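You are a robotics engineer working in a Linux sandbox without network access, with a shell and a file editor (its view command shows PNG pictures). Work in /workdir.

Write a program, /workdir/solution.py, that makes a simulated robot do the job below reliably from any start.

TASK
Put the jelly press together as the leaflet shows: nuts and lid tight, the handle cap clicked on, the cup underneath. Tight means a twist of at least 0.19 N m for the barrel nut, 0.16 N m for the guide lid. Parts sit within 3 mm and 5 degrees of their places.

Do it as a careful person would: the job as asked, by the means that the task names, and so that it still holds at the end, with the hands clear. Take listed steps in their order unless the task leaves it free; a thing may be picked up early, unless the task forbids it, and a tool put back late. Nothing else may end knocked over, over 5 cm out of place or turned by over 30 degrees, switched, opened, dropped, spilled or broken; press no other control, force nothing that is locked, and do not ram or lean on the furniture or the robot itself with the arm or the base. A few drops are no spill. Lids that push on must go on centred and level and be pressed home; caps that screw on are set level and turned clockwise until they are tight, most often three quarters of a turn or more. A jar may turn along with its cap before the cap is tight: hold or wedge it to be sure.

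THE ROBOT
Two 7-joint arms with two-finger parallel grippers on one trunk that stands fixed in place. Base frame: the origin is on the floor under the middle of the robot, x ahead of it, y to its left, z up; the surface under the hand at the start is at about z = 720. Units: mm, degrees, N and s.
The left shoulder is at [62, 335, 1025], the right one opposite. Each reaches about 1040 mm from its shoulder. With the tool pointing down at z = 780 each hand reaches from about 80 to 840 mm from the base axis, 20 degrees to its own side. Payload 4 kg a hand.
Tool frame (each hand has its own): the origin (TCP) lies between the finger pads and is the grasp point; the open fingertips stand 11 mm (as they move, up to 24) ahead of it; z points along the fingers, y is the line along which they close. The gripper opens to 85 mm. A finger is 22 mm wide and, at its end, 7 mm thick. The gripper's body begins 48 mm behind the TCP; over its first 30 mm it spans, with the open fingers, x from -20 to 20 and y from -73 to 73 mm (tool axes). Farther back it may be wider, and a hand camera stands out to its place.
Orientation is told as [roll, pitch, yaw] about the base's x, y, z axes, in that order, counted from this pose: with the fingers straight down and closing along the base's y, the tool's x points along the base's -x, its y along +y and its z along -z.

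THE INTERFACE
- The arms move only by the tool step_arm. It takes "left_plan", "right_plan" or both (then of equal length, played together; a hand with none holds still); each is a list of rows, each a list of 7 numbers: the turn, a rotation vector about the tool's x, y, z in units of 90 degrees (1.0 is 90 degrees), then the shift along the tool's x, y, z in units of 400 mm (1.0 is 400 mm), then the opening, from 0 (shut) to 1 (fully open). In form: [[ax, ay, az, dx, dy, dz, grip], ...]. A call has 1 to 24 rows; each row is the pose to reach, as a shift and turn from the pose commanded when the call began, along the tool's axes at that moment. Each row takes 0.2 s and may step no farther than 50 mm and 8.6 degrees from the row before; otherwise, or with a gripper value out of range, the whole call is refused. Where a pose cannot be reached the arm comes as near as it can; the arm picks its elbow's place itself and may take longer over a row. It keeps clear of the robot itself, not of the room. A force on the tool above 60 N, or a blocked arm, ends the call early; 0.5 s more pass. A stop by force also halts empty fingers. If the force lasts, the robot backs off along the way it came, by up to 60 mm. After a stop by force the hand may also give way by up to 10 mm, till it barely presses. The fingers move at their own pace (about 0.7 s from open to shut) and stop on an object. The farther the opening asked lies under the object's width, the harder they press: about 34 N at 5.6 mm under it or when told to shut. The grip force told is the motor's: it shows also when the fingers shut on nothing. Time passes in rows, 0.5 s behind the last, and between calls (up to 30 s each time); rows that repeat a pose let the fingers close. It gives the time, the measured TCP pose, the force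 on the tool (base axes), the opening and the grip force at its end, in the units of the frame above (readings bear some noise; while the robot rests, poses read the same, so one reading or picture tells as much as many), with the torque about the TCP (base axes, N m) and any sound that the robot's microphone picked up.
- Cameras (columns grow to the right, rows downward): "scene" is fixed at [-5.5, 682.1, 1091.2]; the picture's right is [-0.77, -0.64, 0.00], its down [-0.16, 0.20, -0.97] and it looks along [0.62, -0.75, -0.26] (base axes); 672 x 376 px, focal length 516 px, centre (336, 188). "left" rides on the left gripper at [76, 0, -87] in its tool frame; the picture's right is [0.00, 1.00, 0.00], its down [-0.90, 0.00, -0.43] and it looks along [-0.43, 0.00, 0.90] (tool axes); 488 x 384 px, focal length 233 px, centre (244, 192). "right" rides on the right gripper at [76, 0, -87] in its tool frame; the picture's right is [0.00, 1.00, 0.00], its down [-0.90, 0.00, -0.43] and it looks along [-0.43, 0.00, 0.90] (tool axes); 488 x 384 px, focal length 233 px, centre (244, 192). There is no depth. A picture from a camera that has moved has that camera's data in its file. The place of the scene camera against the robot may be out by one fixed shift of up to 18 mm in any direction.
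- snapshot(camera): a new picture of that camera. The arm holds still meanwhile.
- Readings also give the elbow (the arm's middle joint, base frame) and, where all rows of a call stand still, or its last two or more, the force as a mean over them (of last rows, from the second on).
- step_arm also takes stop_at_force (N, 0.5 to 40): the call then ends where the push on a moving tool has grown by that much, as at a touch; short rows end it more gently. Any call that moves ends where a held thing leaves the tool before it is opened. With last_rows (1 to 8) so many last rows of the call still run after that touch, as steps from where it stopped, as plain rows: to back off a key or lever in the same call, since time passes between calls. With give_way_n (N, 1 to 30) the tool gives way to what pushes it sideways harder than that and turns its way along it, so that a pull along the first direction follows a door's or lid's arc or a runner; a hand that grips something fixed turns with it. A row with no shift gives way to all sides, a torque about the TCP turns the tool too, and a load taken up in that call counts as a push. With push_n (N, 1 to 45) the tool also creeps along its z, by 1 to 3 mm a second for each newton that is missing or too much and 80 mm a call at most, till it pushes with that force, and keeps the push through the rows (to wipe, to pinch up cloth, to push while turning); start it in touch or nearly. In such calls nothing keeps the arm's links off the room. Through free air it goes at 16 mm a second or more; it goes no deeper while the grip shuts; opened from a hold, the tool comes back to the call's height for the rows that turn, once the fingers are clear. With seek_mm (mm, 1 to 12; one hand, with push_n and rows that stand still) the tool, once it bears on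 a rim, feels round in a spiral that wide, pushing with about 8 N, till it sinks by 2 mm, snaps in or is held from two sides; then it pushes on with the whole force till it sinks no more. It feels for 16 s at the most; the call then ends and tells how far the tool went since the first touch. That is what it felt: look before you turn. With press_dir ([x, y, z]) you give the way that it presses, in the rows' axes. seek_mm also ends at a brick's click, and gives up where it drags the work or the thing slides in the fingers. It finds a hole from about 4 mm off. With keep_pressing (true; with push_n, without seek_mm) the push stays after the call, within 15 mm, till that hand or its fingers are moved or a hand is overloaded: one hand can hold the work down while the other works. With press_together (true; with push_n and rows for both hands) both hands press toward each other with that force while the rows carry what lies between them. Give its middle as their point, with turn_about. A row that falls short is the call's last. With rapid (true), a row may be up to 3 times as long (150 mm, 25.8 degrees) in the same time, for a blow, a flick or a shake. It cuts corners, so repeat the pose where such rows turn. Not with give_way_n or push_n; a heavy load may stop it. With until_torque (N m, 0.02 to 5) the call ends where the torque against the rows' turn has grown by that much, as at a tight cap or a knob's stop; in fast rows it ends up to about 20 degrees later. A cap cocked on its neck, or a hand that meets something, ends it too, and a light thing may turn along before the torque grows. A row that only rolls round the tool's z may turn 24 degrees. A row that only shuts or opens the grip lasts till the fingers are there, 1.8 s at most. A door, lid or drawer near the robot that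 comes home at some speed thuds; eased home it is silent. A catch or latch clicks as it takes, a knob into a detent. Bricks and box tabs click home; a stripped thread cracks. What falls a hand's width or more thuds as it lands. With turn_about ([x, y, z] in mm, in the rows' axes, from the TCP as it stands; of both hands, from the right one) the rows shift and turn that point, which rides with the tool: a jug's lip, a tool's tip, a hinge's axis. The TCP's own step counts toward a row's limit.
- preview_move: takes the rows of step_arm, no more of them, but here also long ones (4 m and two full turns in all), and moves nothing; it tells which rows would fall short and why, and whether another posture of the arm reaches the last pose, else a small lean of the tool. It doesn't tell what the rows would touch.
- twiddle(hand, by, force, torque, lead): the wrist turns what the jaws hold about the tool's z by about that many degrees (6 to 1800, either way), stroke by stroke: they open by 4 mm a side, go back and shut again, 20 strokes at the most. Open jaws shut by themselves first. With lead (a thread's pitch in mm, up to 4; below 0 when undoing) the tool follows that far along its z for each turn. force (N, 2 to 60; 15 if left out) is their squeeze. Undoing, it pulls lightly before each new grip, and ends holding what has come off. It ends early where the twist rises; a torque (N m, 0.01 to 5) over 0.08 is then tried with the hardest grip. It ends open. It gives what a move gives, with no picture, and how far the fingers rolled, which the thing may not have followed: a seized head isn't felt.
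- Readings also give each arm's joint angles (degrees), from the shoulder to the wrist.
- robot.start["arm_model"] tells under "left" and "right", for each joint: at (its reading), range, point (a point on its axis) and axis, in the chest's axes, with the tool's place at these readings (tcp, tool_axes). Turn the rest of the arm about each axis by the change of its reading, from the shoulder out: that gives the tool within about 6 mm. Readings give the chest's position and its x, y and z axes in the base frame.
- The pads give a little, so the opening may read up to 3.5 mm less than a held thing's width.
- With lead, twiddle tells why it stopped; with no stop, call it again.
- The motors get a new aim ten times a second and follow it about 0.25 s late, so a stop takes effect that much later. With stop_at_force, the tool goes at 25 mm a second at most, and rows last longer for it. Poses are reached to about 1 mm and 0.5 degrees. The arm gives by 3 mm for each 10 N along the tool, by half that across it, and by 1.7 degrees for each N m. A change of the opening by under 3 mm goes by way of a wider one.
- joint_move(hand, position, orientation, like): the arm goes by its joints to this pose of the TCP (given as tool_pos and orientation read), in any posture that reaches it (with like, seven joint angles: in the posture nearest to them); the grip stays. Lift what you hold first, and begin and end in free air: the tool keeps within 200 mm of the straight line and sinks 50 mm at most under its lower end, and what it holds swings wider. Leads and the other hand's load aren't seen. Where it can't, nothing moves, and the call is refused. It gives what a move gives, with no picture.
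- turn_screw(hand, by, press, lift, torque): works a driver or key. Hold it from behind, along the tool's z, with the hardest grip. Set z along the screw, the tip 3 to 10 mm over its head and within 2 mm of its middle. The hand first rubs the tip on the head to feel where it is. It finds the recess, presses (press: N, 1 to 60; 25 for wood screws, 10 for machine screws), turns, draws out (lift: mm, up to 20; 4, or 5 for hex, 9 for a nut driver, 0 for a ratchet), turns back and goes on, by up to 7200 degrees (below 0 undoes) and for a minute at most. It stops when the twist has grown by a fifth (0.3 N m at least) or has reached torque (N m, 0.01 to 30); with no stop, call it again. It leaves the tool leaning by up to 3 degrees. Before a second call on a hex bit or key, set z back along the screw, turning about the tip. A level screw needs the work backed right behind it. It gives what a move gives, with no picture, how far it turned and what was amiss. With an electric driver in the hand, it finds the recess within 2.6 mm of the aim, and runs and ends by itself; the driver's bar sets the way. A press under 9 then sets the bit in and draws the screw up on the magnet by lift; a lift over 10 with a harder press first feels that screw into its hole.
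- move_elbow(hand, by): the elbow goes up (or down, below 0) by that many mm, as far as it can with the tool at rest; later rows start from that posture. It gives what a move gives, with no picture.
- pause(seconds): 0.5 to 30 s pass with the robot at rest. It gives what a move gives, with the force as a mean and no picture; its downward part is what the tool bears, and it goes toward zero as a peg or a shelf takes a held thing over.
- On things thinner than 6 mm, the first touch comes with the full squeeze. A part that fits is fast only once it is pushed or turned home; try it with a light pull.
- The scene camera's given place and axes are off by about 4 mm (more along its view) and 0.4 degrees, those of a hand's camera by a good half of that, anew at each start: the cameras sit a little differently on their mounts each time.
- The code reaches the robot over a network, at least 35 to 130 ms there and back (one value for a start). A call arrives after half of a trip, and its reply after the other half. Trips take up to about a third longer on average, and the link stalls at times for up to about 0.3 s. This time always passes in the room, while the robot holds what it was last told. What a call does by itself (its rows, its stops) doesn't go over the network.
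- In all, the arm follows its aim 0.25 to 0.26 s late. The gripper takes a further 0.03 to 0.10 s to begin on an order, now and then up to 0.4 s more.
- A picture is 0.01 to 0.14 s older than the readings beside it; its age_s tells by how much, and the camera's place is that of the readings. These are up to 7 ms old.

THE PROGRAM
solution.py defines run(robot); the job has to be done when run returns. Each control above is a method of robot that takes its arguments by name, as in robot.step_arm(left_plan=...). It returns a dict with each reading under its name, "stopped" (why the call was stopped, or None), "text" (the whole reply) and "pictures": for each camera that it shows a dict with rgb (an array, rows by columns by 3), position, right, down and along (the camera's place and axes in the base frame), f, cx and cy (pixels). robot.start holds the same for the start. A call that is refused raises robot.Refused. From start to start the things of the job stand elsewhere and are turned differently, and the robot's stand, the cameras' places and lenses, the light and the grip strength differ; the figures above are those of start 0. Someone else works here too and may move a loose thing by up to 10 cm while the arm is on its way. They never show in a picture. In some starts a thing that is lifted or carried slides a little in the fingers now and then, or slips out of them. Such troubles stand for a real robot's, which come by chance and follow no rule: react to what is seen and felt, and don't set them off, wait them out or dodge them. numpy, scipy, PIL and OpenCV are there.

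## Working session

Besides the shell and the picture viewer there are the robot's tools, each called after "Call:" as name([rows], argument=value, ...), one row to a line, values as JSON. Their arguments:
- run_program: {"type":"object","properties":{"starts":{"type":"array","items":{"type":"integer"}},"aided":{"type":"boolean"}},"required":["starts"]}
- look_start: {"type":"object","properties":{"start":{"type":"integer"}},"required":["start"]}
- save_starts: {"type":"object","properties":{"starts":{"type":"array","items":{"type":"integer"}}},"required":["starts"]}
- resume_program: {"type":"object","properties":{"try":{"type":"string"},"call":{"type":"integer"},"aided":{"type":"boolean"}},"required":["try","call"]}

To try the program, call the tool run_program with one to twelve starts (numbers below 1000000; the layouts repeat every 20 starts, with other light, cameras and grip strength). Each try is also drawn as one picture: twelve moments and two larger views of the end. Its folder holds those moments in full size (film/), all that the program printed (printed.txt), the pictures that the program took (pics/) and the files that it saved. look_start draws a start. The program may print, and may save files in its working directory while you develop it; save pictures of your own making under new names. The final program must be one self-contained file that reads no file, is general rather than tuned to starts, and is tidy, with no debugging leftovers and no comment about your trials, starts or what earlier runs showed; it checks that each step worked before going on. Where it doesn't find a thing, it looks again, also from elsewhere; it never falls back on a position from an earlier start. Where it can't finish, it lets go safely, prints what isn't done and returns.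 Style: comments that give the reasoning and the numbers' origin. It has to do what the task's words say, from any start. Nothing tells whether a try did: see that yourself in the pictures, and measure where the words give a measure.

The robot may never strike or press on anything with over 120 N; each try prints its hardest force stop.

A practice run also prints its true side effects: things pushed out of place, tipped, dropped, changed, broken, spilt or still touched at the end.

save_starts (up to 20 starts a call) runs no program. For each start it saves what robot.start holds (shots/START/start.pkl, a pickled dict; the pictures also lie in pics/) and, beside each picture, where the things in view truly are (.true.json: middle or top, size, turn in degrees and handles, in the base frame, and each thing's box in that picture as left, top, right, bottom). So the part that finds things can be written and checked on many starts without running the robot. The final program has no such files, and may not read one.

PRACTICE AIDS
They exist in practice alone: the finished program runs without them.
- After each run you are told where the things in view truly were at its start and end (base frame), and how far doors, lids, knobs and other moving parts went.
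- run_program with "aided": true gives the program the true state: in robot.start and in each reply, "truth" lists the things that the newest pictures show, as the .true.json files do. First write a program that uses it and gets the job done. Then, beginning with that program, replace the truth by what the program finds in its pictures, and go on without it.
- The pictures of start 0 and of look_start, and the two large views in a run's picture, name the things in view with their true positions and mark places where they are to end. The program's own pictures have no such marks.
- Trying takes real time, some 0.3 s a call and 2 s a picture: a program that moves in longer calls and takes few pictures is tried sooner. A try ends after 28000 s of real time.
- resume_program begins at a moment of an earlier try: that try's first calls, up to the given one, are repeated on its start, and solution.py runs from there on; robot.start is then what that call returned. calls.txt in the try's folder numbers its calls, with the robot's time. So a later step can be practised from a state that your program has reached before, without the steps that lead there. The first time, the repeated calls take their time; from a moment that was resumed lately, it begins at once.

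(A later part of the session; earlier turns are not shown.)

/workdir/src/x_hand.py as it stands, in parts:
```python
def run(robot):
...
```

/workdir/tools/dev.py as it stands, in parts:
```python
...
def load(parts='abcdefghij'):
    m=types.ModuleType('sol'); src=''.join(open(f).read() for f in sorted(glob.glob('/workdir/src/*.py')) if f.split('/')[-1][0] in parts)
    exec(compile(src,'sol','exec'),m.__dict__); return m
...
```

```bash
cd /workdir && cat src/x_survey.py src/x_hand.py tools/dev.py tools/layouts2.py tools/mont.py; ls old runs; python3 tools/layouts2.py
```

```text
def run(robot):
    import pickle, sys
    sys.stdout = open('log.txt', 'w', buffering=1)
    link = Link(robot); L = Arm(link, 'left'); Rr = Arm(link, 'right')
    truth = {}
    def snap(a, tag):
        r = link.call('snapshot', camera=a.side)
        for t in r.get('truth', []): truth[(t['name'], tuple(t['centre']))] = t
        print(tag, a.side, link.last['time'], a.pose.p, a.reading('orientation'), a.reading('joint angles'), a.reading('elbow'))
    def go(a, g):
        s = a.play(a.path(a.aim, g, 45, a.turn_to(g)), 85)
        print('  err', (a.pose.p-g.p).round(1), round(a.pose.angle_to(g), 2), 'roll', round(a.roll_at(g)), s)
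    def park(a): return tool_pose((330, 420*a.sign, 1080), -90*a.sign)
    for t in robot.start.get('truth', []): truth[(t['name'], tuple(t['centre']))] = t
    go(Rr, park(Rr))
    go(L, tool_pose((560, 230, 1080), 20)); snap(L, 'far')
    go(L, tool_pose((340, 200, 1080), 10)); snap(L, 'near')
    st = [t for t in truth.values() if t['name'] == 'press stand'][0]
    S = upright(*st['centre'][:2], 720, st['yaw']); S = Pose(S.out([0, -10, 0]), S.R)
    def ring(a):
        base = a.bearing(tool_pose(S.p+[0, 0, 200], 0))
        for k, (out, h, pitch) in zip((45, 135, 225, 315), ((30, 230, -12), (30, 190, 10), (30, 230, 10), (30, 190, -12))):
            yaw = base + a.sign*k
            g = tool_pose(S.p+[0, 0, h]+about('z', yaw)@[-out, 0, 0], yaw, pitch)
            for _ in range(30):
                if a.stretch(g) < 712: break
                w = a.wrist(g); g = g.shifted(-10*np.array([w[0], w[1], 0])/norm(w[:2]))
            go(a, g); snap(a, 'ring')
    ring(L)
    go(L, L.aim.at_height(1050)); go(L, park(L))
    go(Rr, tool_pose((560, -120, 1080), -20)); snap(Rr, 'far')
    go(Rr, tool_pose((340, -100, 1080), -10)); snap(Rr, 'near')
    ring(Rr)
    print({k: v for k, v in link.last.items() if 'allow' in k})
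    pickle.dump(list(truth.values()), open('truth.pkl', 'wb'))
def run(robot):
    link = Link(robot); L = Arm(link, 'left'); A = Arm(link, 'right')
    def go(a, g, op=85):
        s = a.play(a.path(a.aim, g, 45, a.turn_to(g)), op); print(a.side, a.pose.p, a.reading('orientation'), a.width, s)
    def snap(a): link.call('snapshot', camera=a.side)
    go(L, tool_pose((450, 230, 950), 90))
    R = tool_pose((0, 0, 0), 90, -55).R
    look = R @ np.array([-0.43, 0, 0.9025]) - 0.15 * (R @ np.array([-0.9025, 0, -0.43])); look /= norm(look)
    go(A, tool_pose((450, -150, 1050), 90))
    go(A, tool_pose(np.array([450, 230, 1040]) - look * 330 - R @ CAMERA_AT, 90, -55))
    for yaw, op in ((90, 85), (90, 50), (90, 20), (180, 85), (180, 20), (-90, 35)):
        go(L, tool_pose((450, 230, 950), yaw), op); L.grip(op); print(L.width); snap(A)
import sys,glob,json,pickle,re,time,types
import numpy as np, cv2
from PIL import Image
np.set_printoptions(suppress=True,linewidth=200)
def load(parts='abcdefghij'):
    m=types.ModuleType('sol'); src=''.join(open(f).read() for f in sorted(glob.glob('/workdir/src/*.py')) if f.split('/')[-1][0] in parts)
    exec(compile(src,'sol','exec'),m.__dict__); return m
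S=load()
class FakeArm:
    def __init__(s,side): s.side=side; s.mount=np.zeros(6); s.camera_at=np.array([75.7,0,-87.4]); s.width=85.; s.pose=None
NOM=S.Pose((75.6,0,-87.3),np.array([[0,1,0],[-.9028,0,-.43],[-.43,0,.9028]]).T)
def pic(f):
    j=json.load(open(f[:-4]+'.json')); j['rgb']=np.array(Image.open(f).convert('RGB')); return j
def view(f,arm,width=85.,tool=None):
    j=pic(f); cam=S.Pose(j['position'],S.Rot.from_matrix(np.array([j['right'],j['down'],j['along']]).T).as_matrix())
    arm.pose=tool or cam@NOM.inv(); arm.width=width; v=S.View(j,arm); v.name=f.split('/')[-1]; return v
KIND={'press stand':'stand','catch cup':'cup','press barrel':'barrel','pierced basket':'basket','plunger':'plunger','handle bar':'bar','barrel nut':'nut','guide lid':'lid','handle cap':'cap'}
def things(truth):
    out=[]
    for t in truth:
        if t['name'] in KIND:
            k=KIND[t['name']]; P=S.upright(*t['centre'][:2],t['foot_top_z'][0],t['yaw'])
            P=S.Pose(P.out({'stand':(0,-10,0),'cup':(0,26.7,0)}.get(k,(0,0,0))),P.R)
            if not any(o.kind==k and S.norm(o.pose.p-P.p)<5 for o in out): out.append(S.Thing(k,P))
    return out
def survey(s,run='011'):
    d=f'/workdir/runs/{run}_start{s}'; arms={k:FakeArm(k) for k in('left','right')}
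    L=[l for l in open(d+'/log.txt') if l.startswith(('far','near','ring'))]
    fs=[f for f in sorted(glob.glob(d+'/pics/*.png')) if '000_' not in f]; V=[]
    for l,f in zip(L,fs):
        a=[np.array(x.split(),float) for x in re.findall(r'\[(.*?)\]',l)]
        V.append(view(f,arms[l.split()[1]],tool=S.Pose(a[0],S.Rot.from_euler('xyz',a[1],degrees=True).as_matrix()@S.TOOL_DOWN)))
    return V,arms,pickle.load(open(d+'/truth.pkl','rb'))
STARTS=[0,1,3,5,9,11,12,13,14,16,18,19]
def draw(v,ths,sc=2,crop=None,others=None,mask=False,size=None):
    uvs=[v.outline(t,ths if others is None else others)[1] for t in ths]; uv=np.vstack(uvs)
    lo,hi=np.array([0,0]),np.array([488,384])
    if crop and len(uv): lo=np.maximum(uv.min(0)-crop,0).astype(int);hi=np.minimum(uv.max(0)+crop,hi).astype(int)
    if size: sc=size/max(hi-lo)
    im=(255*(v.rgb/255.)**.7)
    if mask: im[...,2]+=(1-v.free)*70
    im=cv2.resize(im.clip(0,255).astype('u1')[lo[1]:hi[1],lo[0]:hi[0]],None,fx=sc,fy=sc,interpolation=cv2.INTER_CUBIC)
    for p in (uv-lo+.5)*sc-.5: cv2.circle(im,(int(round(p[0])),int(round(p[1]))),1,(255,0,255),-1)
    return np.ascontiguousarray(im[::-1,::-1])
def sheet(ims,cols,f='/workdir/view/a.png'):
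    w=max(i.shape[1] for i in ims);h=max(i.shape[0] for i in ims)
    W=np.zeros((h*((len(ims)+cols-1)//cols),w*cols,3),np.uint8)
    for k,i in enumerate(ims): W[k//cols*h:k//cols*h+i.shape[0],k%cols*w:k%cols*w+i.shape[1]]=i
    Image.fromarray(W).save(f)
import json,pickle,glob
import numpy as np
ab={'press stand':'ST','catch cup':'cup','press barrel':'bar','pierced basket':'bsk','plunger':'plg','handle bar':'hb','barrel nut':'nut','guide lid':'lid','handle cap':'cap','leaflet':'LF','red tape gun':'gun','label feeder':'feed'}
for s in range(20):
    d=pickle.load(open(f'shots/{s}/start.pkl','rb'))
    things={}
    for c in ['scene','left','right']:
        for t in json.load(open(f'shots/{s}/pics/000_{c}.true.json'))['things']:
            things[(t['name'],tuple(t['centre']))]=t
    print(s,' '.join('%s(%d,%d%s)'%(ab[n],c[0],c[1],(',%d'%t['yaw'] if ab[n] in('ST','cup','bar','hb','LF') else '')) for (n,c),t in things.items() if n in ab), set((t['tilt'],t['foot_top_z'][0]) for (n,c),t in things.items() if n in ab))
import sys,glob
from PIL import Image, ImageDraw
# usage: mont.py out cols scale crop(l,t,r,b or -) rot files...
out,cols,sc,crop,rot=sys.argv[1],int(sys.argv[2]),float(sys.argv[3]),sys.argv[4],int(sys.argv[5])
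fs=sys.argv[6:]
ims=[]
for f in fs:
    im=Image.open(f).convert('RGB')
    if crop!='-': im=im.crop(tuple(int(v) for v in crop.split(',')))
    if rot: im=im.rotate(180)
    im=im.resize((int(im.width*sc),int(im.height*sc)),Image.LANCZOS)
    ImageDraw.Draw(im).text((3,3),f.split('/')[-1],fill=(255,255,0))
    ims.append(im)
w=max(i.width for i in ims);h=max(i.height for i in ims)
W=Image.new('RGB',(w*cols,h*((len(ims)+cols-1)//cols)))
for i,im in enumerate(ims): W.paste(im,((i%cols)*w,(i//cols)*h))
W.save(out)
old:
exp4.py
exp5.py
exp6.py
exp7.py
exp8.py
exp_h.py
explore1.py
explore2.py
explore3.py
lib0.py
lib1.py

runs:
002_start2
003_start2
004_start4
005_start4
006_start4
007_start4
008_start4
009_start4
011_start0
011_start1
011_start11
011_start12
011_start13
011_start14
011_start16
011_start18
011_start19
011_start3
011_start5
011_start9
012_start4
013_start4
0 ST(500,68,-90) cup(318,-54,-17) bar(525,244,-3) bsk(354,228) plg(614,166) hb(345,103,-81) nut(634,40) nut(287,45) lid(565,-86) cap(605,113) gun(422,373) feed(651,376) {(0, 720.0)}
1 ST(578,13,-135) cup(419,-51,130) bar(728,92,-57) bsk(543,153) plg(594,-163) hb(488,215,-145) nut(602,234) nut(402,87) lid(508,-150) cap(351,44) LF(775,-170,-135) gun(739,284) {(0, 720.0)}
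2 ST(498,74,-89) cup(339,-88,26) bar(541,232,-21) bsk(318,258) plg(453,-137) hb(302,128,-11) nut(477,-62) nut(328,59) lid(576,-77) cap(607,114) gun(421,373) LF(747,74,-91) feed(651,376) {(0, 720.0)}
3 ST(568,15,94) cup(411,-147,78) bar(547,200,-5) bsk(366,208) plg(531,-146) hb(372,44,-88) nut(420,-13) nut(445,119) lid(698,-171) cap(362,-54) gun(471,323) feed(701,326) {(0, 720.0)}
4 ST(450,18,-90) cup(282,-120,91) bar(489,183,177) bsk(278,202) plg(449,-110) hb(289,99,-53) nut(257,14) nut(302,18) lid(579,-114) cap(205,31) gun(372,323) feed(601,326) LF(733,27,-89) {(0, 720.0)}
5 ST(544,57,179) cup(314,-35,-4) bar(575,223,-27) bsk(378,113) plg(404,-54) hb(284,91,-94) nut(355,202) nut(437,-120) lid(588,-83) cap(308,229) gun(422,373) {(0, 720.0)}
6 ST(539,11,-97) cup(360,-147,-94) bar(548,176,-19) bsk(345,26) plg(473,-158) hb(351,193,-125) nut(387,98) nut(314,94) lid(554,-142) cap(269,167) gun(421,323) feed(651,326) {(0, 720.0)}
7 ST(500,18,-90) cup(330,-124,126) bar(534,182,154) bsk(334,170) plg(494,-154) hb(351,-7,25) nut(360,79) nut(419,185) lid(576,-155) cap(420,-172) gun(421,323) feed(651,326) LF(738,31,-93) {(0, 720.0)}
8 ST(450,68,-90) cup(296,-53,153) bar(514,214,6) bsk(353,238) plg(384,-107) hb(218,-26,-92) nut(259,152) nut(566,-39) lid(489,-87) cap(329,81) LF(719,81,-92) gun(372,373) feed(601,376) {(0, 720.0)}
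9 ST(504,135,-79) cup(334,-18,-128) bar(474,290,0) bsk(316,317) plg(436,-23) hb(361,106,-76) nut(630,103) nut(320,242) lid(573,-34) cap(361,190) gun(421,423) feed(651,426) LF(769,128,-90) {(0, 720.0)}
10 ST(561,-25,-93) cup(358,-179,154) bar(548,135,5) bsk(407,88) plg(450,-219) hb(343,-52,-87) nut(656,-197) nut(562,-148) lid(554,-210) cap(398,161) gun(471,273) feed(701,276) {(0, 720.0)}
11 ST(584,99,-90) cup(436,-40,33) bar(588,-42,-6) bsk(454,175) plg(733,-15) hb(558,267,9) nut(397,139) nut(644,304) lid(668,234) cap(477,238) gun(522,423) feed(751,426) {(0, 720.0)}
12 ST(638,119,-83) cup(479,-29,-86) bar(645,295,-9) bsk(470,170) plg(392,175) hb(404,80,29) nut(455,295) nut(480,91) lid(635,-50) cap(435,248) gun(522,423) feed(751,426) {(0, 720.0)}
13 ST(628,129,-88) cup(469,-30,-90) bar(641,297,1) bsk(435,310) plg(503,49) hb(416,65,95) nut(504,304) nut(616,-48) lid(700,-15) cap(505,150) gun(522,423) feed(751,426) {(0, 720.0)}
14 ST(468,-52,-77) cup(395,-223,-89) bar(564,123,17) bsk(368,107) plg(622,-24) hb(297,-123,125) nut(312,-21) nut(604,-92) lid(580,-203) cap(290,133) gun(421,273) feed(651,276) LF(781,-16,-91) {(0, 720.0)}
15 ST(454,3,-85) cup(257,-144,46) bar(519,189,6) bsk(304,177) plg(378,-140) hb(276,-22,0) nut(369,139) nut(588,-50) lid(523,-141) cap(571,81) gun(371,323) feed(601,326) LF(756,37,-91) {(0, 720.0)}
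16 ST(518,22,-173) cup(358,-136,-92) bar(428,182,-159) bsk(363,30) plg(491,-122) hb(441,-138,89) nut(293,50) nut(315,105) lid(585,-154) cap(396,-67) gun(422,323) feed(651,326) LF(748,37,-90) {(0, 720.0)}
17 ST(500,68,-90) cup(338,-46,52) bar(522,246,1) bsk(387,216) plg(507,-115) hb(308,240,90) nut(636,137) nut(441,-111) lid(602,-89) cap(319,133) gun(421,373) feed(651,376) LF(783,82,-93) {(0, 720.0)}
18 ST(450,-32,-90) cup(296,-143,-95) bar(477,135,18) bsk(263,153) plg(425,-184) hb(265,-22,-84) nut(572,-56) nut(336,-74) lid(554,-174) cap(576,14) LF(719,-28,-90) gun(371,273) feed(601,276) {(0, 720.0)}
19 ST(576,17,-138) cup(375,35,118) bar(699,139,-56) bsk(601,252) plg(736,-27) hb(444,115,149) nut(422,-37) nut(506,191) lid(570,-196) cap(477,155) LF(796,-184,-136) {(0, 720.0)}
```

View /workdir/start0/pics/000_scene.png

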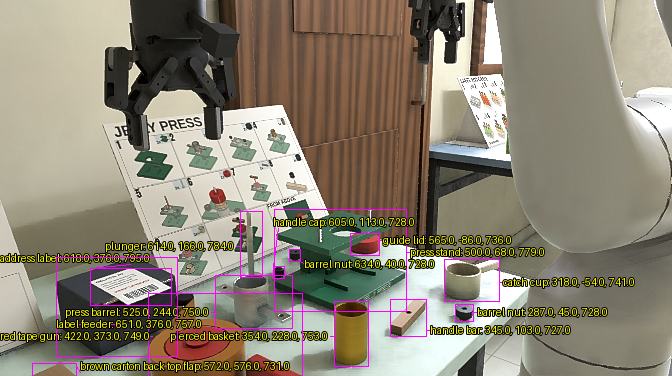

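```bash
cd /workdir && wc old/*; cat old/lib1.py old/exp7.py old/exp8.py | cut -c1-220
```

```text
   43   169  2112 old/exp4.py
   25    91  1109 old/exp5.py
   51   167  2453 old/exp6.py
   16    44   703 old/exp7.py
   38   138  2202 old/exp8.py
   31   109  1460 old/exp_h.py
   15    94   664 old/explore1.py
   54   284  2191 old/explore2.py
   28   177  2078 old/explore3.py
   34   207  1822 old/lib0.py
   75   388  3518 old/lib1.py
  410  1868 20312 total
import numpy as np, math, json, pickle
from scipy.spatial.transform import Rotation as Rot
R0 = np.diag([-1.0, 1.0, -1.0])
def ori2R(o): return Rot.from_euler('xyz', o, degrees=True).as_matrix() @ R0
def R2ori(R): return Rot.from_matrix(R @ R0.T).as_euler('xyz', degrees=True)
def Rz(a): return Rot.from_euler('z', a, degrees=True).as_matrix()
def wrap(a): return (a+180) % 360-180
CAM = np.array([76., 0, -87])
class Bot:
    def __init__(s, robot):
        s.robot = robot; s.r = robot.start
    def call(s, name, **kw):
        r = getattr(s.robot, name)(**kw)
        if 'left_tool_pos' in r: s.r = r
        return r
class Arm:
    def __init__(s, bot, side):
        s.bot, s.side = bot, side
        s.g = min(1.0, bot.r[side+'_gripper_width']/85)
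        s.sh = np.array([61., 335 if side == 'left' else -335, 1025])
    @property
    def p(s): return np.array(s.bot.r[s.side+'_tool_pos'], float)
    @property
    def o(s): return np.array(s.bot.r[s.side+'_orientation'], float)
    @property
    def R(s): return ori2R(s.o)
    @property
    def q(s): return np.array(s.bot.r[s.side+'_joint angles'], float)
    @property
    def F(s): return np.array(s.bot.r[s.side+'_wrist_force'], float)
    @property
    def T(s): return np.array(s.bot.r[s.side+'_wrist_torque'], float)
    @property
    def w(s): return s.bot.r[s.side+'_gripper_width']
    def st(s): 
        r=s.bot.r
        return 't%.1f p%s o%s F%s T%s w%.1f gf%.1f stop=%s'%(r['time'],s.p.tolist(),s.o.tolist(),s.F.tolist(),s.T.tolist(),s.w,r[s.side+'_grasp_force'],r['stopped'])
    def azim(s, p, R):
        w = p-309.5*R[:, 2]-s.sh
        return math.degrees(math.atan2(w[1], w[0]))
    def reach(s, p, o):
        return np.linalg.norm(np.asarray(p)-309.5*ori2R(o)[:, 2]-s.sh)
    def row(s, p, R, g):
        rv = Rot.from_matrix(s.R.T @ R).as_rotvec(degrees=True)/90
        d = s.R.T @ (np.asarray(p)-s.p)/400
        return [float(v) for v in (*rv, *d, g)]
    def move(s, p=None, o=None, g=None, step=40, rstep=8, hold=0, unwind=True, **kw):
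        p0, o0 = s.p, s.o
        p = p0 if p is None else np.asarray(p, float); o = o0 if o is None else np.asarray(o, float); g = s.g if g is None else g
        do = wrap(o-o0)
        if unwind:
            j7 = s.q[6]*(1 if s.side == 'left' else -1)+wrap(s.azim(p, ori2R(o))-s.azim(p0, s.R))
            do[2] = min((do[2]+k for k in (-360, 0, 360)), key=lambda d: max(abs(j7-d), 172)*10+abs(d)/100)
        n = max(1, math.ceil(max(np.linalg.norm(p-p0)/step, np.linalg.norm(do)/rstep)))
        P = [(p0+(p-p0)*(i+1)/n, ori2R(o0+do*(i+1)/n)) for i in range(n)]
        P += [P[-1]]*hold
        while P:
            c, P = P[:20], P[20:]
            if np.linalg.norm(c[0][0]-s.p) > 49 or np.linalg.norm(s.row(*c[0], 0)[:3])*90 > 8.55:
                print('fell short', s.st()); return s.bot.r
            r = s.bot.call('step_arm', **{s.side+'_plan': [s.row(a, b, g) for a, b in c]}, **kw)
            s.g = g
            if r['stopped']:
                return r
        return r
    def fine(s, p, o, n=3):
        for i in range(n):
            e = np.linalg.norm(s.p-p); a = np.abs(wrap(s.o-o)).max()
            if e < .18 and a < .11: break
            s.move(p, o, unwind=False)
    def snap(s): return s.bot.call('snapshot', camera=s.side)['pictures'][s.side]
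def lookpose(tgt, dist, pitch, yaw, up=0.15):
    R = ori2R([0, pitch, yaw])
    d = R @ np.array([-0.43, 0, 0.9025])-up*(R @ np.array([-0.9025, 0, -0.43]))
    return np.array(tgt)-d/np.linalg.norm(d)*dist-R @ CAM
def run(robot):
    B = Bot(robot); L = Arm(B, 'left'); A = Arm(B, 'right'); A.g=1
    o=np.array([0,0,-90.])
    A.move([*H,900],o,g=.85); settle(A,np.array([*H,900]),o)
    down(A,40,step=2,stop_at_force=3); A.snap()
    A.move(A.p+[0,0,1.5],unwind=False); say(A,'up')
    grip(A,0); A.snap()
    r=B.call('twiddle',hand='right',by=60,lead=3,torque=0.25); say(A,'twiddle .25')
    r=B.call('twiddle',hand='right',by=60,lead=3,torque=0.35); say(A,'twiddle .35')
    grip(A,0)
    for k in range(3):
        spin(A,30,0,step=2,until_torque=0.3)
        spin(A,-2,0)
    for t in (.5,.7,.9,1.2):
        r=B.call('twiddle',hand='right',by=60,lead=3,torque=t,force=40); say(A,'twiddle %s'%t)
    A.snap()
def truth(r,name):
    return [t for t in r.get('truth',[]) if t['name']==name]
def run(robot):
    B = Bot(robot); L = Arm(B, 'left'); A = Arm(B, 'right'); A.g=1
    # cap first would be out of order; bar first
    A.move([289,99,990],[0,0,127]); A.move([289,99,800],[0,0,127],g=.5)
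    r=B.call('snapshot',camera='right'); print(type(r.get('truth')), str(r.get('truth'))[:300])
    T=r['truth']; T=T['things'] if isinstance(T,dict) and 'things' in T else T
    t=[t for t in T if t['name']=='handle bar'][0]; print(t)
    xy=np.array(t['centre'][:2])-.45; yaw=t['yaw']+180-.5
    off=pick(A,xy,27.5,40,yaw,800)
    A.move([*A.p[:2],990])
    over(A,209,off,-90); down(A,32,step=3,stop_at_force=4); A.snap()
    print('bar bottom',A.p[2]+off[2]-720)
    if A.p[2]+off[2]-720>186:
        r=B.call('step_arm',right_plan=[[0,0,0,0,0,0,0]]*3,push_n=8,seek_mm=3); say(A,'seek'); print(r['text'][-400:])
        print('bar bottom',A.p[2]+off[2]-720)
    grip(A,.4); A.move(A.p+[0,0,60]); A.snap()
    off=pick(A,(204.15,30.53),27.5,40,-90,990)
    over(A,209,off,-90); down(A,16,step=2,stop_at_force=4); A.snap(); print('cap bottom',A.p[2]+off[2]-720)
    for f in (8,14,20,28):
        r=B.call('step_arm',right_plan=[[0,0,0,0,0,0,0]]*5,push_n=f); say(A,'push %d'%f); print('cap bottom',A.p[2]+off[2]-720)
    A.snap()
    A.move(A.p+[0,0,3],step=1,stop_at_force=4,unwind=False); say(A,'pull')
    grip(A,.4); A.move(A.p+[0,0,50]); A.snap()
    # cup: centre (254.43,-120.84), yaw 90.34 (handle along local -y)
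    d=Rz(90.34)@[0,-1,0]; g=np.array([254.43,-120.84,0])+d*68
    o=np.array([0,-15,180.34]); R=ori2R(o)
    gp=g+[0,0,720+33]-R[:,2]*14
    A.move([*gp[:2],990],o,g=.45); A.move(gp+[0,0,50],o); A.snap(); A.move(gp,o,step=20); settle(A,gp,o); grip(A,0)
    off=A.R.T@(A.p-[254.43,-120.84,720])
    A.move(A.p+[0,0,130],unwind=False); A.snap()
    o=np.array([0,-15,0.]); R=ori2R(o)
    t=np.array([*H,732])+R@off
    A.move(t+[-75,0,130],o); A.move(t+[-75,0,2.5],o,step=30); say(A,'front'); A.snap()
    A.move(t+[4,0,2.5],o,step=5,stop_at_force=4); say(A,'in %s'%t); A.snap()
    A.move(A.p+[-.7,0,-5],o,step=2,stop_at_force=4); say(A,'down'); grip(A,.4)
    A.move(A.p-R[:,2]*70,o); A.snap()
```

```bash
cd /workdir && python3 tools/mont.py view/a.png 4 0.75 - 1 $(ls runs/011_start0/pics/*.png | grep -v 000_) && python3 -c "
import pickle
d=pickle.load(open('shots/0/start.pkl','rb'))
print({k:v for k,v in d.items() if k not in ('pictures','text')})
"
```

```text
{'stopped': None, 'time': 0.0, 'left_tool_pos': [488.8, 366.6, 1011.0], 'left_orientation': [0.0, 0.0, 0.0], 'left_wrist_force': [-0.1, -0.5, 0.2], 'left_wrist_torque': [0.03, -0.01, -0.03], 'left_gripper_width': 85.6, 'left_grasp_force': 0.0, 'left_joint angles': [23.0, 20.8, 39.5, 91.7, -13.7, 72.4, -161.2], 'left_elbow': [201.8, 277.2, 1414.8], 'right_tool_pos': [442.5, -125.2, 1090.5], 'right_orientation': [0.0, 0.0, 0.0], 'right_wrist_force': [0.7, -0.2, 0.5], 'right_wrist_torque': [0.01, 0.01, 0.01], 'right_gripper_width': 85.1, 'right_grasp_force': 0.0, 'right_joint angles': [7.9, 19.1, -29.3, 77.6, 9.3, 85.6, 143.4], 'right_elbow': [196.5, -316.4, 1422.6], 'chest position': [0.1, -0.1, 1024.8], 'chest axes': [[1.0, 0.0, 0.0], [0.0, 1.0, 0.0], [0.0, 0.0, 1.0]], 'arm_model': {'left': {'at': [23.05, 20.76, 39.51,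 91.74, -13.68, 72.42, -161.21], 'range': [[-175.0, 175.0], [-126.0, 126.0], [-175.0, 175.0], [2.0, 145.0], [-175.0, 175.0], [-117.0, 117.0], [-175.0, 175.0]], 'point': [[60.0, 330.0, -128.4], [62.1, 334.9, 0.0], [133.2, 311.6, 196.7], [203.4, 276.4, 392.0], [393.1, 334.4, 327.7], [488.7, 366.8, 295.7], [488.9, 366.6, 128.2]], 'axis': [[0.0, 0.0, -1.0], [0.3915, 0.9202, 0.0], [0.3262, -0.1388, 0.9351], [-0.2454, 0.9428, 0.2255], [0.9026, 0.3071, -0.3018], [-0.3221, 0.9467, 0.0], [0.0003, 0.0001, -1.0]], 'slides': [False, False, False, False, False, False, False], 'tcp': [488.9, 366.6, -13.8], 'tool_axes': [[-1.0, 0.0001, -0.0003], [0.0001, 1.0, 0.0001], [0.0003, 0.0001, -1.0]]}, 'right': {'at': [7.89, 19.14, -29.34, 77.65, 9.27, 85.57, 143.41], 'range': [[-175.0, 175.0], [-126.0, 126.0], [-175.0, 175.0], [2.0, 145.0], [-175.0, 175.0], [-117.0, 117.0], [-175.0, 175.0]], 'point': [[60.0, -330.0, -128.4], [60.7, -335.3, 0.0], [129.9, -332.2, 198.8], [194.5, -317.6, 398.5], [357.7, -188.7, 383.5], [442.5, -125.6, 375.3], [442.4, -125.4, 207.9]], 'axis': [[0.0, 0.0, 1.0], [-0.1373, 0.9905, 0.0], [-0.3247, -0.045, -0.9447], [-0.5782, 0.8, 0.1606], [-0.8007, -0.5941, 0.0771], [-0.5959, 0.8031, 0.0001], [-0.0001, -0.0002, 1.0]], 'slides': [False, False, False, False, False, False, False], 'tcp': [442.4, -125.4, 65.8], 'tool_axes': [[-1.0, 0.0002, -0.0001], [0.0002, 1.0, 0.0002], [0.0001, 0.0002, -1.0]]}}}
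```

View /workdir/view/a.png

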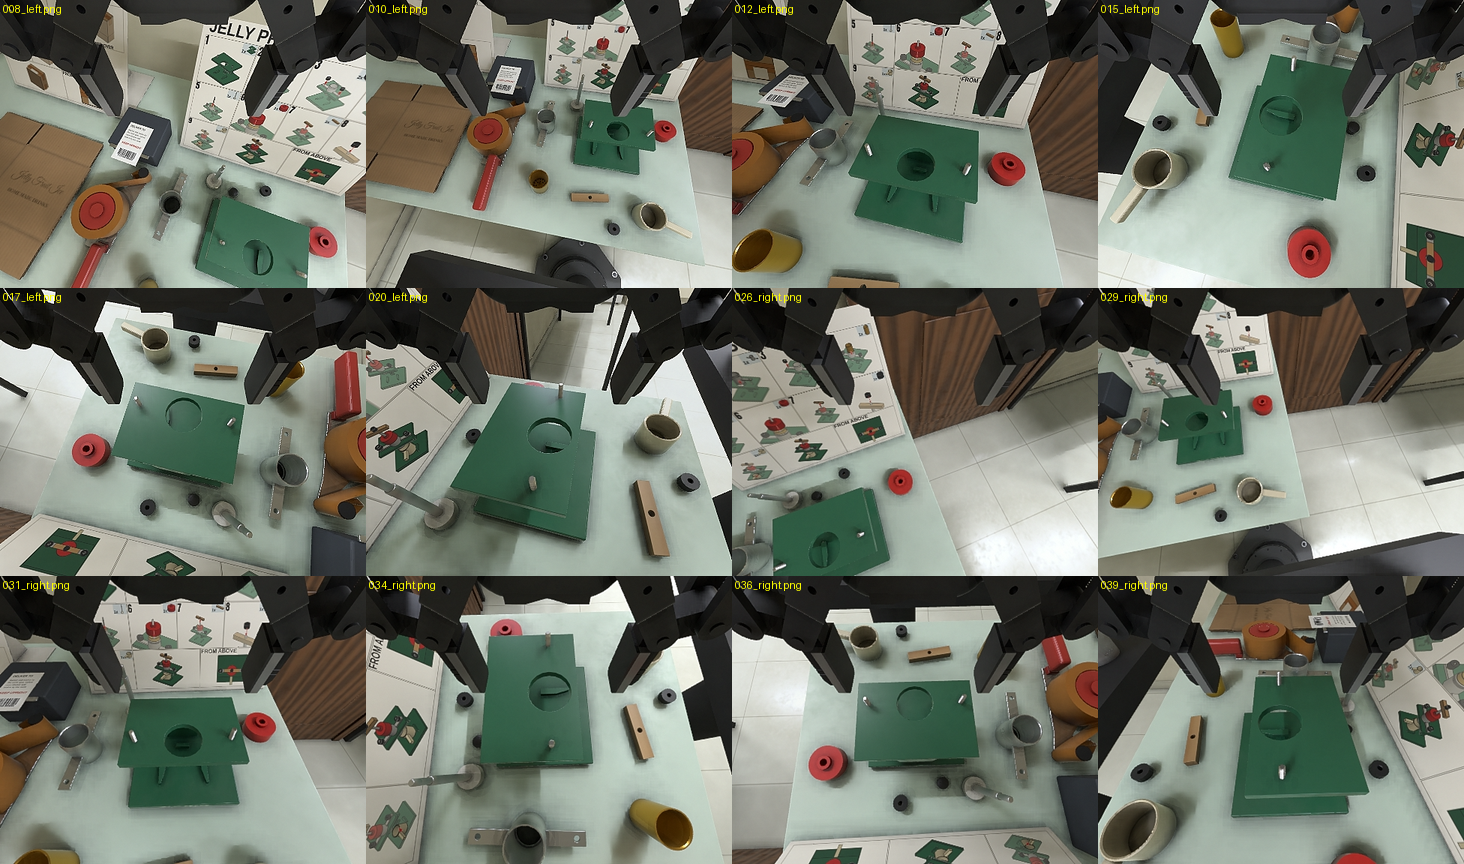

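```bash
cd /workdir && for r in 005 006 007 008; do echo == $r; cut -c1-260 runs/${r}_start4/printed.txt | grep -i -E "twid|spin|roll|stroke" | head -24; done; cat old/exp_h.py old/exp5.py old/exp6.py | cut -c1-200
```

```text
== 005
t91.0 p[439.7, -47.2, 855.2] o[-0.2, -0.6, 179.6] F[-0.1, 0.2, 0.6] T[-0.02, -0.02, -0.02] w37.3 gf0.1 stop=None {'fingers rolled': 360.0, 'strokes': 4}  85.2
fingers rolled: 360.0
strokes: 4
== 006
 spin -178 t95.1 p[439.4, -47.8, 855.0] o[0.1, -0.3, -2.4] F[0.0, -0.4, 0.3] T[-0.01, -0.01, -0.03] w34.3 gf0.1 stop=None 95.6 {}
 spin 290 t100.6 p[439.6, -47.7, 854.4] o[-0.1, -0.2, 67.3] F[-1.6, -4.1, 0.4] T[0.03, -0.01, 0.02] w24.1 gf23.2 stop=None -102.0 {}
 spin -247 t105.4 p[440.2, -47.6, 853.9] o[0.4, -0.1, -45.2] F[-0.8, 0.2, 0.0] T[0.01, 0.02, 0.03] w34.0 gf0.1 stop=None 54.8 {}
 spin 290 t110.9 p[439.7, -47.2, 853.4] o[0.1, -0.3, 24.9] F[0.8, 1.9, -0.5] T[-0.07, 0.06, -0.01] w24.1 gf23.1 stop=None -141.8 {}
 spin -287 t116.3 p[440.8, -46.6, 853.6] o[0.1, 0.1, -48.2] F[0.6, -0.2, 0.0] T[-0.03, 0.04, 0.02] w34.1 gf0.0 stop=None 48.1 {}
 spin 290 t121.7 p[439.8, -47.2, 852.8] o[0.0, -0.3, 21.2] F[-1.9, -2.4, 1.2] T[-0.06, 0.06, 0.06] w23.9 gf22.6 stop=None -142.4 {}
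 spin -287 t127.0 p[440.3, -47.2, 853.0] o[0.3, 0.0, -51.4] F[0.4, -1.0, -0.4] T[-0.01, 0.02, 0.0] w33.8 gf0.0 stop=None 45.9 {}
 spin 290 t132.4 p[439.7, -47.0, 852.0] o[0.2, -0.2, 18.5] F[-1.1, -1.3, 0.6] T[0.11, 0.03, 0.02] w23.8 gf23.4 stop=None -146.0 {}
 spin -291 t138.0 p[440.0, -47.5, 852.3] o[0.4, 0.0, -49.9] F[0.8, 0.3, 0.5] T[-0.01, -0.03, 0.02] w34.2 gf0.1 stop=None 49.7 {}
 spin 290 t143.4 p[440.0, -46.8, 851.6] o[0.0, -0.2, 19.8] F[0.7, 1.9, 1.8] T[0.21, -0.02, 0.02] w23.8 gf23.1 stop=None -143.3 {}
 spin -288 t148.7 p[440.6, -47.5, 850.9] o[0.3, 0.1, -51.7] F[-0.3, 0.0, 0.2] T[-0.01, 0.02, -0.03] w34.1 gf0.0 stop=None 45.4 {}
 spin 290 t154.9 p[440.4, -46.8, 850.0] o[0.2, -0.2, 18.2] F[2.1, 5.1, -0.1] T[0.16, -0.06, 0.01] w23.5 gf22.7 stop=None -143.5 {}
 spin -289 t161.6 p[440.4, -47.9, 850.4] o[0.1, -0.2, -52.8] F[0.4, -0.4, 0.0] T[0.01, -0.02, 0.0] w34.0 gf0.1 stop=None 44.1 {}
 spin 290 t164.3 p[439.1, -48.0, 850.1] o[-0.1, 0.1, -109.4] F[-0.3, 0.6, 1.4] T[-0.08, 0.0, -0.07] w24.1 gf23.3 stop=stopped in row 4 (right hand): the torque grew by the amount asked; the commanded pose is no 13.1 {}
 spin 4 t166.9 p[439.1, -48.0, 850.1] o[-0.2, 0.2, -113.0] F[0.0, -1.1, 0.9] T[0.01, -0.03, 0.04] w24.1 gf23.1 stop=None 10.1 {}
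 spin 4 t167.9 p[439.0, -48.0, 850.1] o[-0.2, 0.2, -116.8] F[-1.5, 0.2, -0.3] T[-0.1, -0.07, 0.12] w24.1 gf22.4 stop=None 7.0 {}
 spin 4 t168.8 p[439.0, -48.0, 850.1] o[-0.2, 0.2, -120.9] F[0.0, -0.3, 0.8] T[-0.08, -0.07, 0.15] w23.8 gf22.4 stop=None 3.8 {}
 spin 4 t169.8 p[438.9, -47.9, 850.1] o[-0.2, 0.2, -124.6] F[0.1, -0.5, 0.1] T[0.12, 0.15, 0.06] w23.8 gf23.1 stop=None 0.7 {}
 spin 4 t170.8 p[438.9, -47.9, 850.1] o[-0.3, 0.2, -128.5] F[-2.3, -0.3, 0.5] T[-0.01, -0.02, 0.21] w23.8 gf22.8 stop=None -2.4 {}
 spin 4 t171.8 p[438.8, -48.0, 850.1] o[-0.4, 0.2, -132.3] F[-3.3, 0.8, 0.4] T[0.1, 0.0, 0.21] w23.8 gf23.0 stop=None -5.3 {}
== 007
twiddle t184.2 p[439.0, -47.8, 849.9] o[-0.3, -0.1, -135.9] F[-0.2, 0.1, -0.8] T[-0.02, 0.02, -0.03] w35.8 gf0.1 stop=the twist at the wrist rose to the torque asked for {'fingers rolled': 1.0, 'strokes': 2}
 spin 200 t253.2 p[439.3, 17.8, 896.9] o[-0.2, 0.3, 70.2] F[-3.1, -0.1, -3.4] T[0.02, 0.04, 0.05] w22.3 gf22.9 stop=None {}
 spin -200 t257.8 p[440.1, 17.7, 897.4] o[0.4, -0.4, -89.9] F[0.0, -0.1, -0.2] T[0.01, 0.02, 0.02] w34.1 gf0.1 stop=None {}
 spin 200 t261.9 p[439.5, 18.5, 896.0] o[-0.3, 0.0, 70.2] F[-1.3, -0.3, 0.1] T[0.05, 0.12, -0.01] w21.4 gf23.0 stop=None {}
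 spin -200 t266.1 p[440.0, 17.8, 896.6] o[0.4, 0.0, -89.6] F[-0.1, -0.1, 0.2] T[0.0, -0.02, -0.01] w33.6 gf0.0 stop=None {}
 spin 200 t270.3 p[439.4, 18.6, 895.0] o[-0.1, 0.0, 70.0] F[0.5, 1.6, 0.0] T[0.11, 0.04, -0.02] w21.6 gf23.1 stop=None {}
 spin -200 t274.4 p[439.5, 17.5, 895.2] o[0.5, -0.1, -89.8] F[0.2, 0.6, -1.2] T[0.03, -0.01, -0.01] w34.9 gf0.1 stop=None {}
 spin 200 t277.9 p[439.2, 18.4, 894.0] o[-0.2, -0.3, 164.7] F[-0.1, -0.5, 0.5] T[-0.1, 0.01, -0.14] w21.4 gf22.3 stop=stopped in row 6 (right hand): the torque grew by the amount a {}
 spin 4 t278.9 p[439.3, 18.4, 894.0] o[-0.2, -0.3, 161.3] F[0.2, -0.6, -0.2] T[0.0, 0.0, 0.17] w21.4 gf22.6 stop=None {}
 spin 4 t279.9 p[439.5, 18.3, 893.9] o[-0.2, -0.3, 157.1] F[-0.1, -0.7, 1.9] T[-0.02, 0.06, 0.17] w21.4 gf22.8 stop=None {}
 spin 4 t280.8 p[439.5, 18.3, 893.8] o[-0.2, -0.3, 153.1] F[-0.2, -0.7, 0.8] T[-0.01, -0.02, 0.18] w22.3 gf23.2 stop=None {}
 spin 4 t281.8 p[439.4, 18.4, 893.8] o[-0.2, -0.3, 149.2] F[0.8, 0.1, 1.1] T[0.01, -0.01, 0.13] w22.3 gf22.7 stop=None {}
 spin 4 t282.8 p[439.4, 18.4, 893.8] o[-0.2, -0.3, 144.9] F[0.8, 0.6, 0.3] T[-0.02, 0.03, 0.1] w22.3 gf22.5 stop=None {}
 spin 4 t283.8 p[439.6, 18.3, 893.9] o[-0.3, -0.4, 141.0] F[0.1, -0.5, 0.3] T[-0.01, -0.02, 0.08] w21.5 gf22.8 stop=None {}
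 spin 4 t284.8 p[439.2, 18.5, 893.8] o[-0.5, -0.3, 137.2] F[2.1, 2.3, -0.9] T[0.03, -0.01, 0.14] w21.3 gf22.3 stop=None {}
 spin 4 t285.8 p[439.2, 18.6, 893.9] o[-0.3, -0.8, 133.1] F[0.9, 2.9, 0.4] T[0.05, -0.06, 0.23] w21.7 gf22.7 stop=None {}
twiddle t293.9 p[439.7, 18.2, 894.0] o[0.1, -0.4, 73.6] F[-0.3, -0.6, 0.2] T[-0.01, 0.01, 0.0] w33.0 gf0.1 stop=None {'fingers rolled': 60.0, 'strokes': 1}
== 008
twiddle .25 t321.4 p[439.3, 16.1, 881.3] o[-0.1, 0.2, -98.2] F[0.3, 0.4, 0.2] T[0.02, -0.03, 0.02] w72.1 gf0.0 stop=the twist at the wrist rose to the torque asked for {'fingers rolled': 1.0, 'strokes': 2}
twiddle .35 t333.0 p[439.1, 15.9, 881.6] o[0.0, 0.3, -102.5] F[0.2, -0.2, 0.4] T[-0.02, 0.01, 0.02] w70.6 gf0.0 stop=the twist at the wrist rose to the torque asked for {'fingers rolled': 1.0, 'strokes': 2}
 spin 30 t335.5 p[439.1, 16.3, 881.7] o[0.0, 0.3, -103.1] F[-0.2, 0.8, 0.2] T[0.02, 0.0, -0.13] w56.7 gf22.9 stop=stopped in row 2 (right hand): the torque grew by the amount aske {}
 spin -2 t336.3 p[439.2, 16.2, 881.7] o[0.0, 0.3, -101.6] F[-0.3, 1.0, 0.7] T[0.01, 0.02, -0.32] w56.7 gf23.2 stop=None {}
 spin 30 t337.5 p[439.1, 16.3, 881.7] o[0.0, 0.3, -103.7] F[0.3, 0.2, 0.4] T[0.01, -0.04, 0.05] w56.7 gf22.8 stop=stopped in row 3 (right hand): the torque grew by the amount aske {}
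 spin -2 t338.3 p[439.2, 16.3, 881.7] o[-0.1, 0.3, -102.3] F[0.0, -0.5, 0.6] T[0.0, -0.01, -0.3] w56.7 gf23.0 stop=None {}
 spin 30 t339.4 p[439.2, 16.6, 881.7] o[0.0, 0.3, -104.1] F[1.1, 0.3, 0.2] T[-0.01, 0.03, -0.03] w56.7 gf23.1 stop=stopped in row 3 (right hand): the torque grew by the amount ask {}
 spin -2 t340.2 p[439.2, 16.5, 881.7] o[0.0, 0.3, -102.4] F[-0.1, 0.5, 0.0] T[0.02, -0.03, -0.32] w56.7 gf22.6 stop=None {}
twiddle 0.5 t352.4 p[439.1, 17.5, 881.9] o[-0.1, 0.2, -112.2] F[-0.3, 0.0, 0.3] T[0.01, 0.01, 0.0] w71.0 gf0.1 stop=the twist at the wrist rose to the torque asked for {'fingers rolled': 1.0, 'strokes': 2}
twiddle 0.7 t365.7 p[438.6, 17.2, 882.4] o[-0.2, 0.2, -131.3] F[0.6, 0.6, 0.3] T[0.0, 0.04, 0.01] w72.4 gf0.0 stop=the twist at the wrist rose to the torque asked for {'fingers rolled': 16.0, 'strokes': 2}
twiddle 0.9 t373.3 p[438.2, 18.4, 881.9] o[-0.4, -0.1, 168.7] F[0.7, 0.4, 0.7] T[0.03, 0.0, 0.01] w71.8 gf0.1 stop=None {'fingers rolled': 60.0, 'strokes': 1}
twiddle 1.2 t380.6 p[438.9, 19.2, 881.5] o[-0.1, -0.2, 108.7] F[-0.3, -0.1, -0.1] T[-0.03, 0.0, -0.03] w71.4 gf0.1 stop=None {'fingers rolled': 60.0, 'strokes': 1}
def extra(r):
    keys=[k for k in r if not k.startswith(('left_','right_','chest','stopped')) and k not in('text','pictures','time') and 'joints allow' not in k]
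    return {k:r[k] for k in keys}
def say(A,tag): print(tag,A.st()[:170],extra(A.bot.r))
def spin(A, deg, g, dz=0, step=24, hold=0, **kw):
    n=max(1,math.ceil(abs(deg)/step))
    rows=[[0,0,deg*(i+1)/n/90,0,0,dz*(i+1)/n/400,g] for i in range(n)]
    rows+=[rows[-1]]*hold
    r=A.bot.call('step_arm',**{A.side+'_plan':rows},**kw); A.g=g
    say(A,' spin %d'%deg); return r
def grip(A,g):
    r=A.bot.call('step_arm',**{A.side+'_plan':[[0,0,0,0,0,0,g]]}); A.g=g; say(A,' grip')
def down(A, dz, **kw):
    r=A.move(A.p-[0,0,dz], unwind=False, **kw); say(A,' down'); return r
def settle(A,p,o):
    for k in range(4):
        e=p-A.p
        if np.linalg.norm(e[:2])<.45 and abs(wrap(o-A.o)).max()<.35: break
        A.move(A.p+.5*e, A.o+.6*wrap(o-A.o), unwind=False)
def pick(A,xy,z,w,yaw,zc):
    o=np.array([0,0,yaw*1.])
    A.move([*A.p[:2],max(zc,A.p[2])],unwind=False)
    A.move([*xy,zc],o,g=w/85)
    A.move([*xy,720+z],o,step=30); settle(A,np.array([*xy,720+z]),o)
    off=A.p-[*xy,720]; off=A.R.T@off; off[1]=0
    grip(A,0); A.move([*xy,zc],o,step=35); A.snap()
    return off
H=np.array([439.6,17.7])
def over(A,z,off,yaw):
    o=np.array([0,0,yaw*1.]); t=np.array([*H,720+z])+ori2R(o)@off
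    A.move([*t[:2],A.p[2]],o); A.move(t,o,step=20); settle(A,t,o); say(A,'over %s'%t); A.snap()
def extra(r):
    keys=[k for k in r if not k.startswith(('left_','right_','chest','stopped')) and k not in('text','pictures','time') and 'joints allow' not in k]
    return {k:r[k] for k in keys}
def spin(A, deg, g, dz=0, step=24, hold=0, **kw):
    n=max(1,math.ceil(abs(deg)/step))
    rows=[[0,0,deg*(i+1)/n/90,0,0,dz*(i+1)/n/400,g] for i in range(n)]
    rows+=[rows[-1]]*hold
    r=A.bot.call('step_arm',**{A.side+'_plan':rows},**kw); A.g=g
    print(' spin',round(deg),A.st()[:200],A.q[6],extra(r)); return r
def grip(A,g):
    r=A.bot.call('step_arm',**{A.side+'_plan':[[0,0,0,0,0,0,g]]}); A.g=g; print(' grip',A.st())
def run(robot):
    B = Bot(robot); L = Arm(B, 'left'); A = Arm(B, 'right')
    A.move([439.7,-47.4,855.2],[0,0,179.6],unwind=False)
    for k in range(9):
        spin(A,-(145-A.q[6]),.4)
        grip(A,0)
        r=spin(A,290,0,dz=290/360,until_torque=0.08)
        if r['stopped']: break
        grip(A,.4)
    r=B.call('pause',seconds=1); print(A.st(), extra(r)); print(r['text'])
    for k in range(6):
        spin(A,4,0,step=2)
        if abs(A.T[2])>.27: break
    A.snap()
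def extra(r):
    keys=[k for k in r if not k.startswith(('left_','right_','chest','stopped')) and k not in('text','pictures','time') and 'joints allow' not in k]
    return {k:r[k] for k in keys}
def say(A,tag): print(tag,A.st()[:170],extra(A.bot.r))
def spin(A, deg, g, dz=0, step=24, hold=0, **kw):
    n=max(1,math.ceil(abs(deg)/step))
    rows=[[0,0,deg*(i+1)/n/90,0,0,dz*(i+1)/n/400,g] for i in range(n)]
    rows+=[rows[-1]]*hold
    r=A.bot.call('step_arm',**{A.side+'_plan':rows},**kw); A.g=g
    say(A,' spin %d'%deg); return r
def grip(A,g):
    r=A.bot.call('step_arm',**{A.side+'_plan':[[0,0,0,0,0,0,g]]}); A.g=g; say(A,' grip')
def down(A, dz, **kw):
    r=A.move(A.p-[0,0,dz], unwind=False, **kw); say(A,' down'); return r
def settle(A,p,o):
    for k in range(4):
        e=p-A.p
        if np.linalg.norm(e[:2])<.45 and abs(wrap(o-A.o)).max()<.35: break
        A.move(A.p+.5*e, A.o+.6*wrap(o-A.o), unwind=False)
def pick(A,xy,z,w,yaw,zc):
    o=np.array([0,0,yaw*1.])
    A.move([*A.p[:2],max(zc,A.p[2])],unwind=False)
    A.move([*xy,zc],o,g=w/85)
    A.move([*xy,720+z],o,step=30); settle(A,np.array([*xy,720+z]),o)
    off=A.p-[*xy,720]; off=A.R.T@off; off[1]=0
    grip(A,0); A.move([*xy,zc],o,step=35); A.snap()
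    return off
H=np.array([439.6,17.7])
def over(A,z,off,yaw):
    o=np.array([0,0,yaw*1.]); t=np.array([*H,720+z])+ori2R(o)@off
    A.move([*t[:2],A.p[2]],o); A.move(t,o,step=20); settle(A,t,o); say(A,'over %s'%t); A.snap()
def run(robot):
    B = Bot(robot); L = Arm(B, 'left'); A = Arm(B, 'right'); A.g=0
    r=B.call('pause',seconds=.5); say(A,'pause')
    r=B.call('twiddle',hand='right',by=60,lead=1,torque=0.3); say(A,'twiddle'); A.g=A.w/85
    off=pick(A,(277.55,201.45),70,65,-90,930)
    over(A,136,off,-90); down(A,46,step=5,stop_at_force=6); grip(A,.7); 
    off=pick(A,(448,-110.67),100,40,-90,990)
    over(A,148,off,-90); down(A,76,step=5,stop_at_force=6); grip(A,.5)
    A.move(A.p+[0,0,90],g=1); A.snap()
    off=pick(A,(578.42,-114.46),50,45,-90,990)
    over(A,215,off,-90); down(A,105,step=5,stop_at_force=6); A.snap()
    for k in range(6):
        r=spin(A,200,0,dz=200/360*2,until_torque=0.08)
        if r['stopped']: break
        grip(A,.4); spin(A,-200,.4); grip(A,0)
    for k in range(8):
        spin(A,4,0,step=2)
        if abs(A.T[2])>.2: break
    r=B.call('twiddle',hand='right',by=60,lead=2,torque=0.25); say(A,'twiddle'); A.g=A.w/85
    A.move(A.p+[0,0,90]); A.move(g=1); A.snap()
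```

```bash
cd /workdir && python3 - <<'E'
import glob,subprocess
fs=[]
for s in [1,3,5,9,11,12,13,14,16,18,19,0]:
    f=sorted(x for x in glob.glob(f'runs/011_start{s}/pics/*.png') if '000_' not in x)
    fs.append(f[1])
subprocess.run(['python3','tools/mont.py','view/a.png','4','0.75','-','1']+fs)
E
```

```text
(no output)
```

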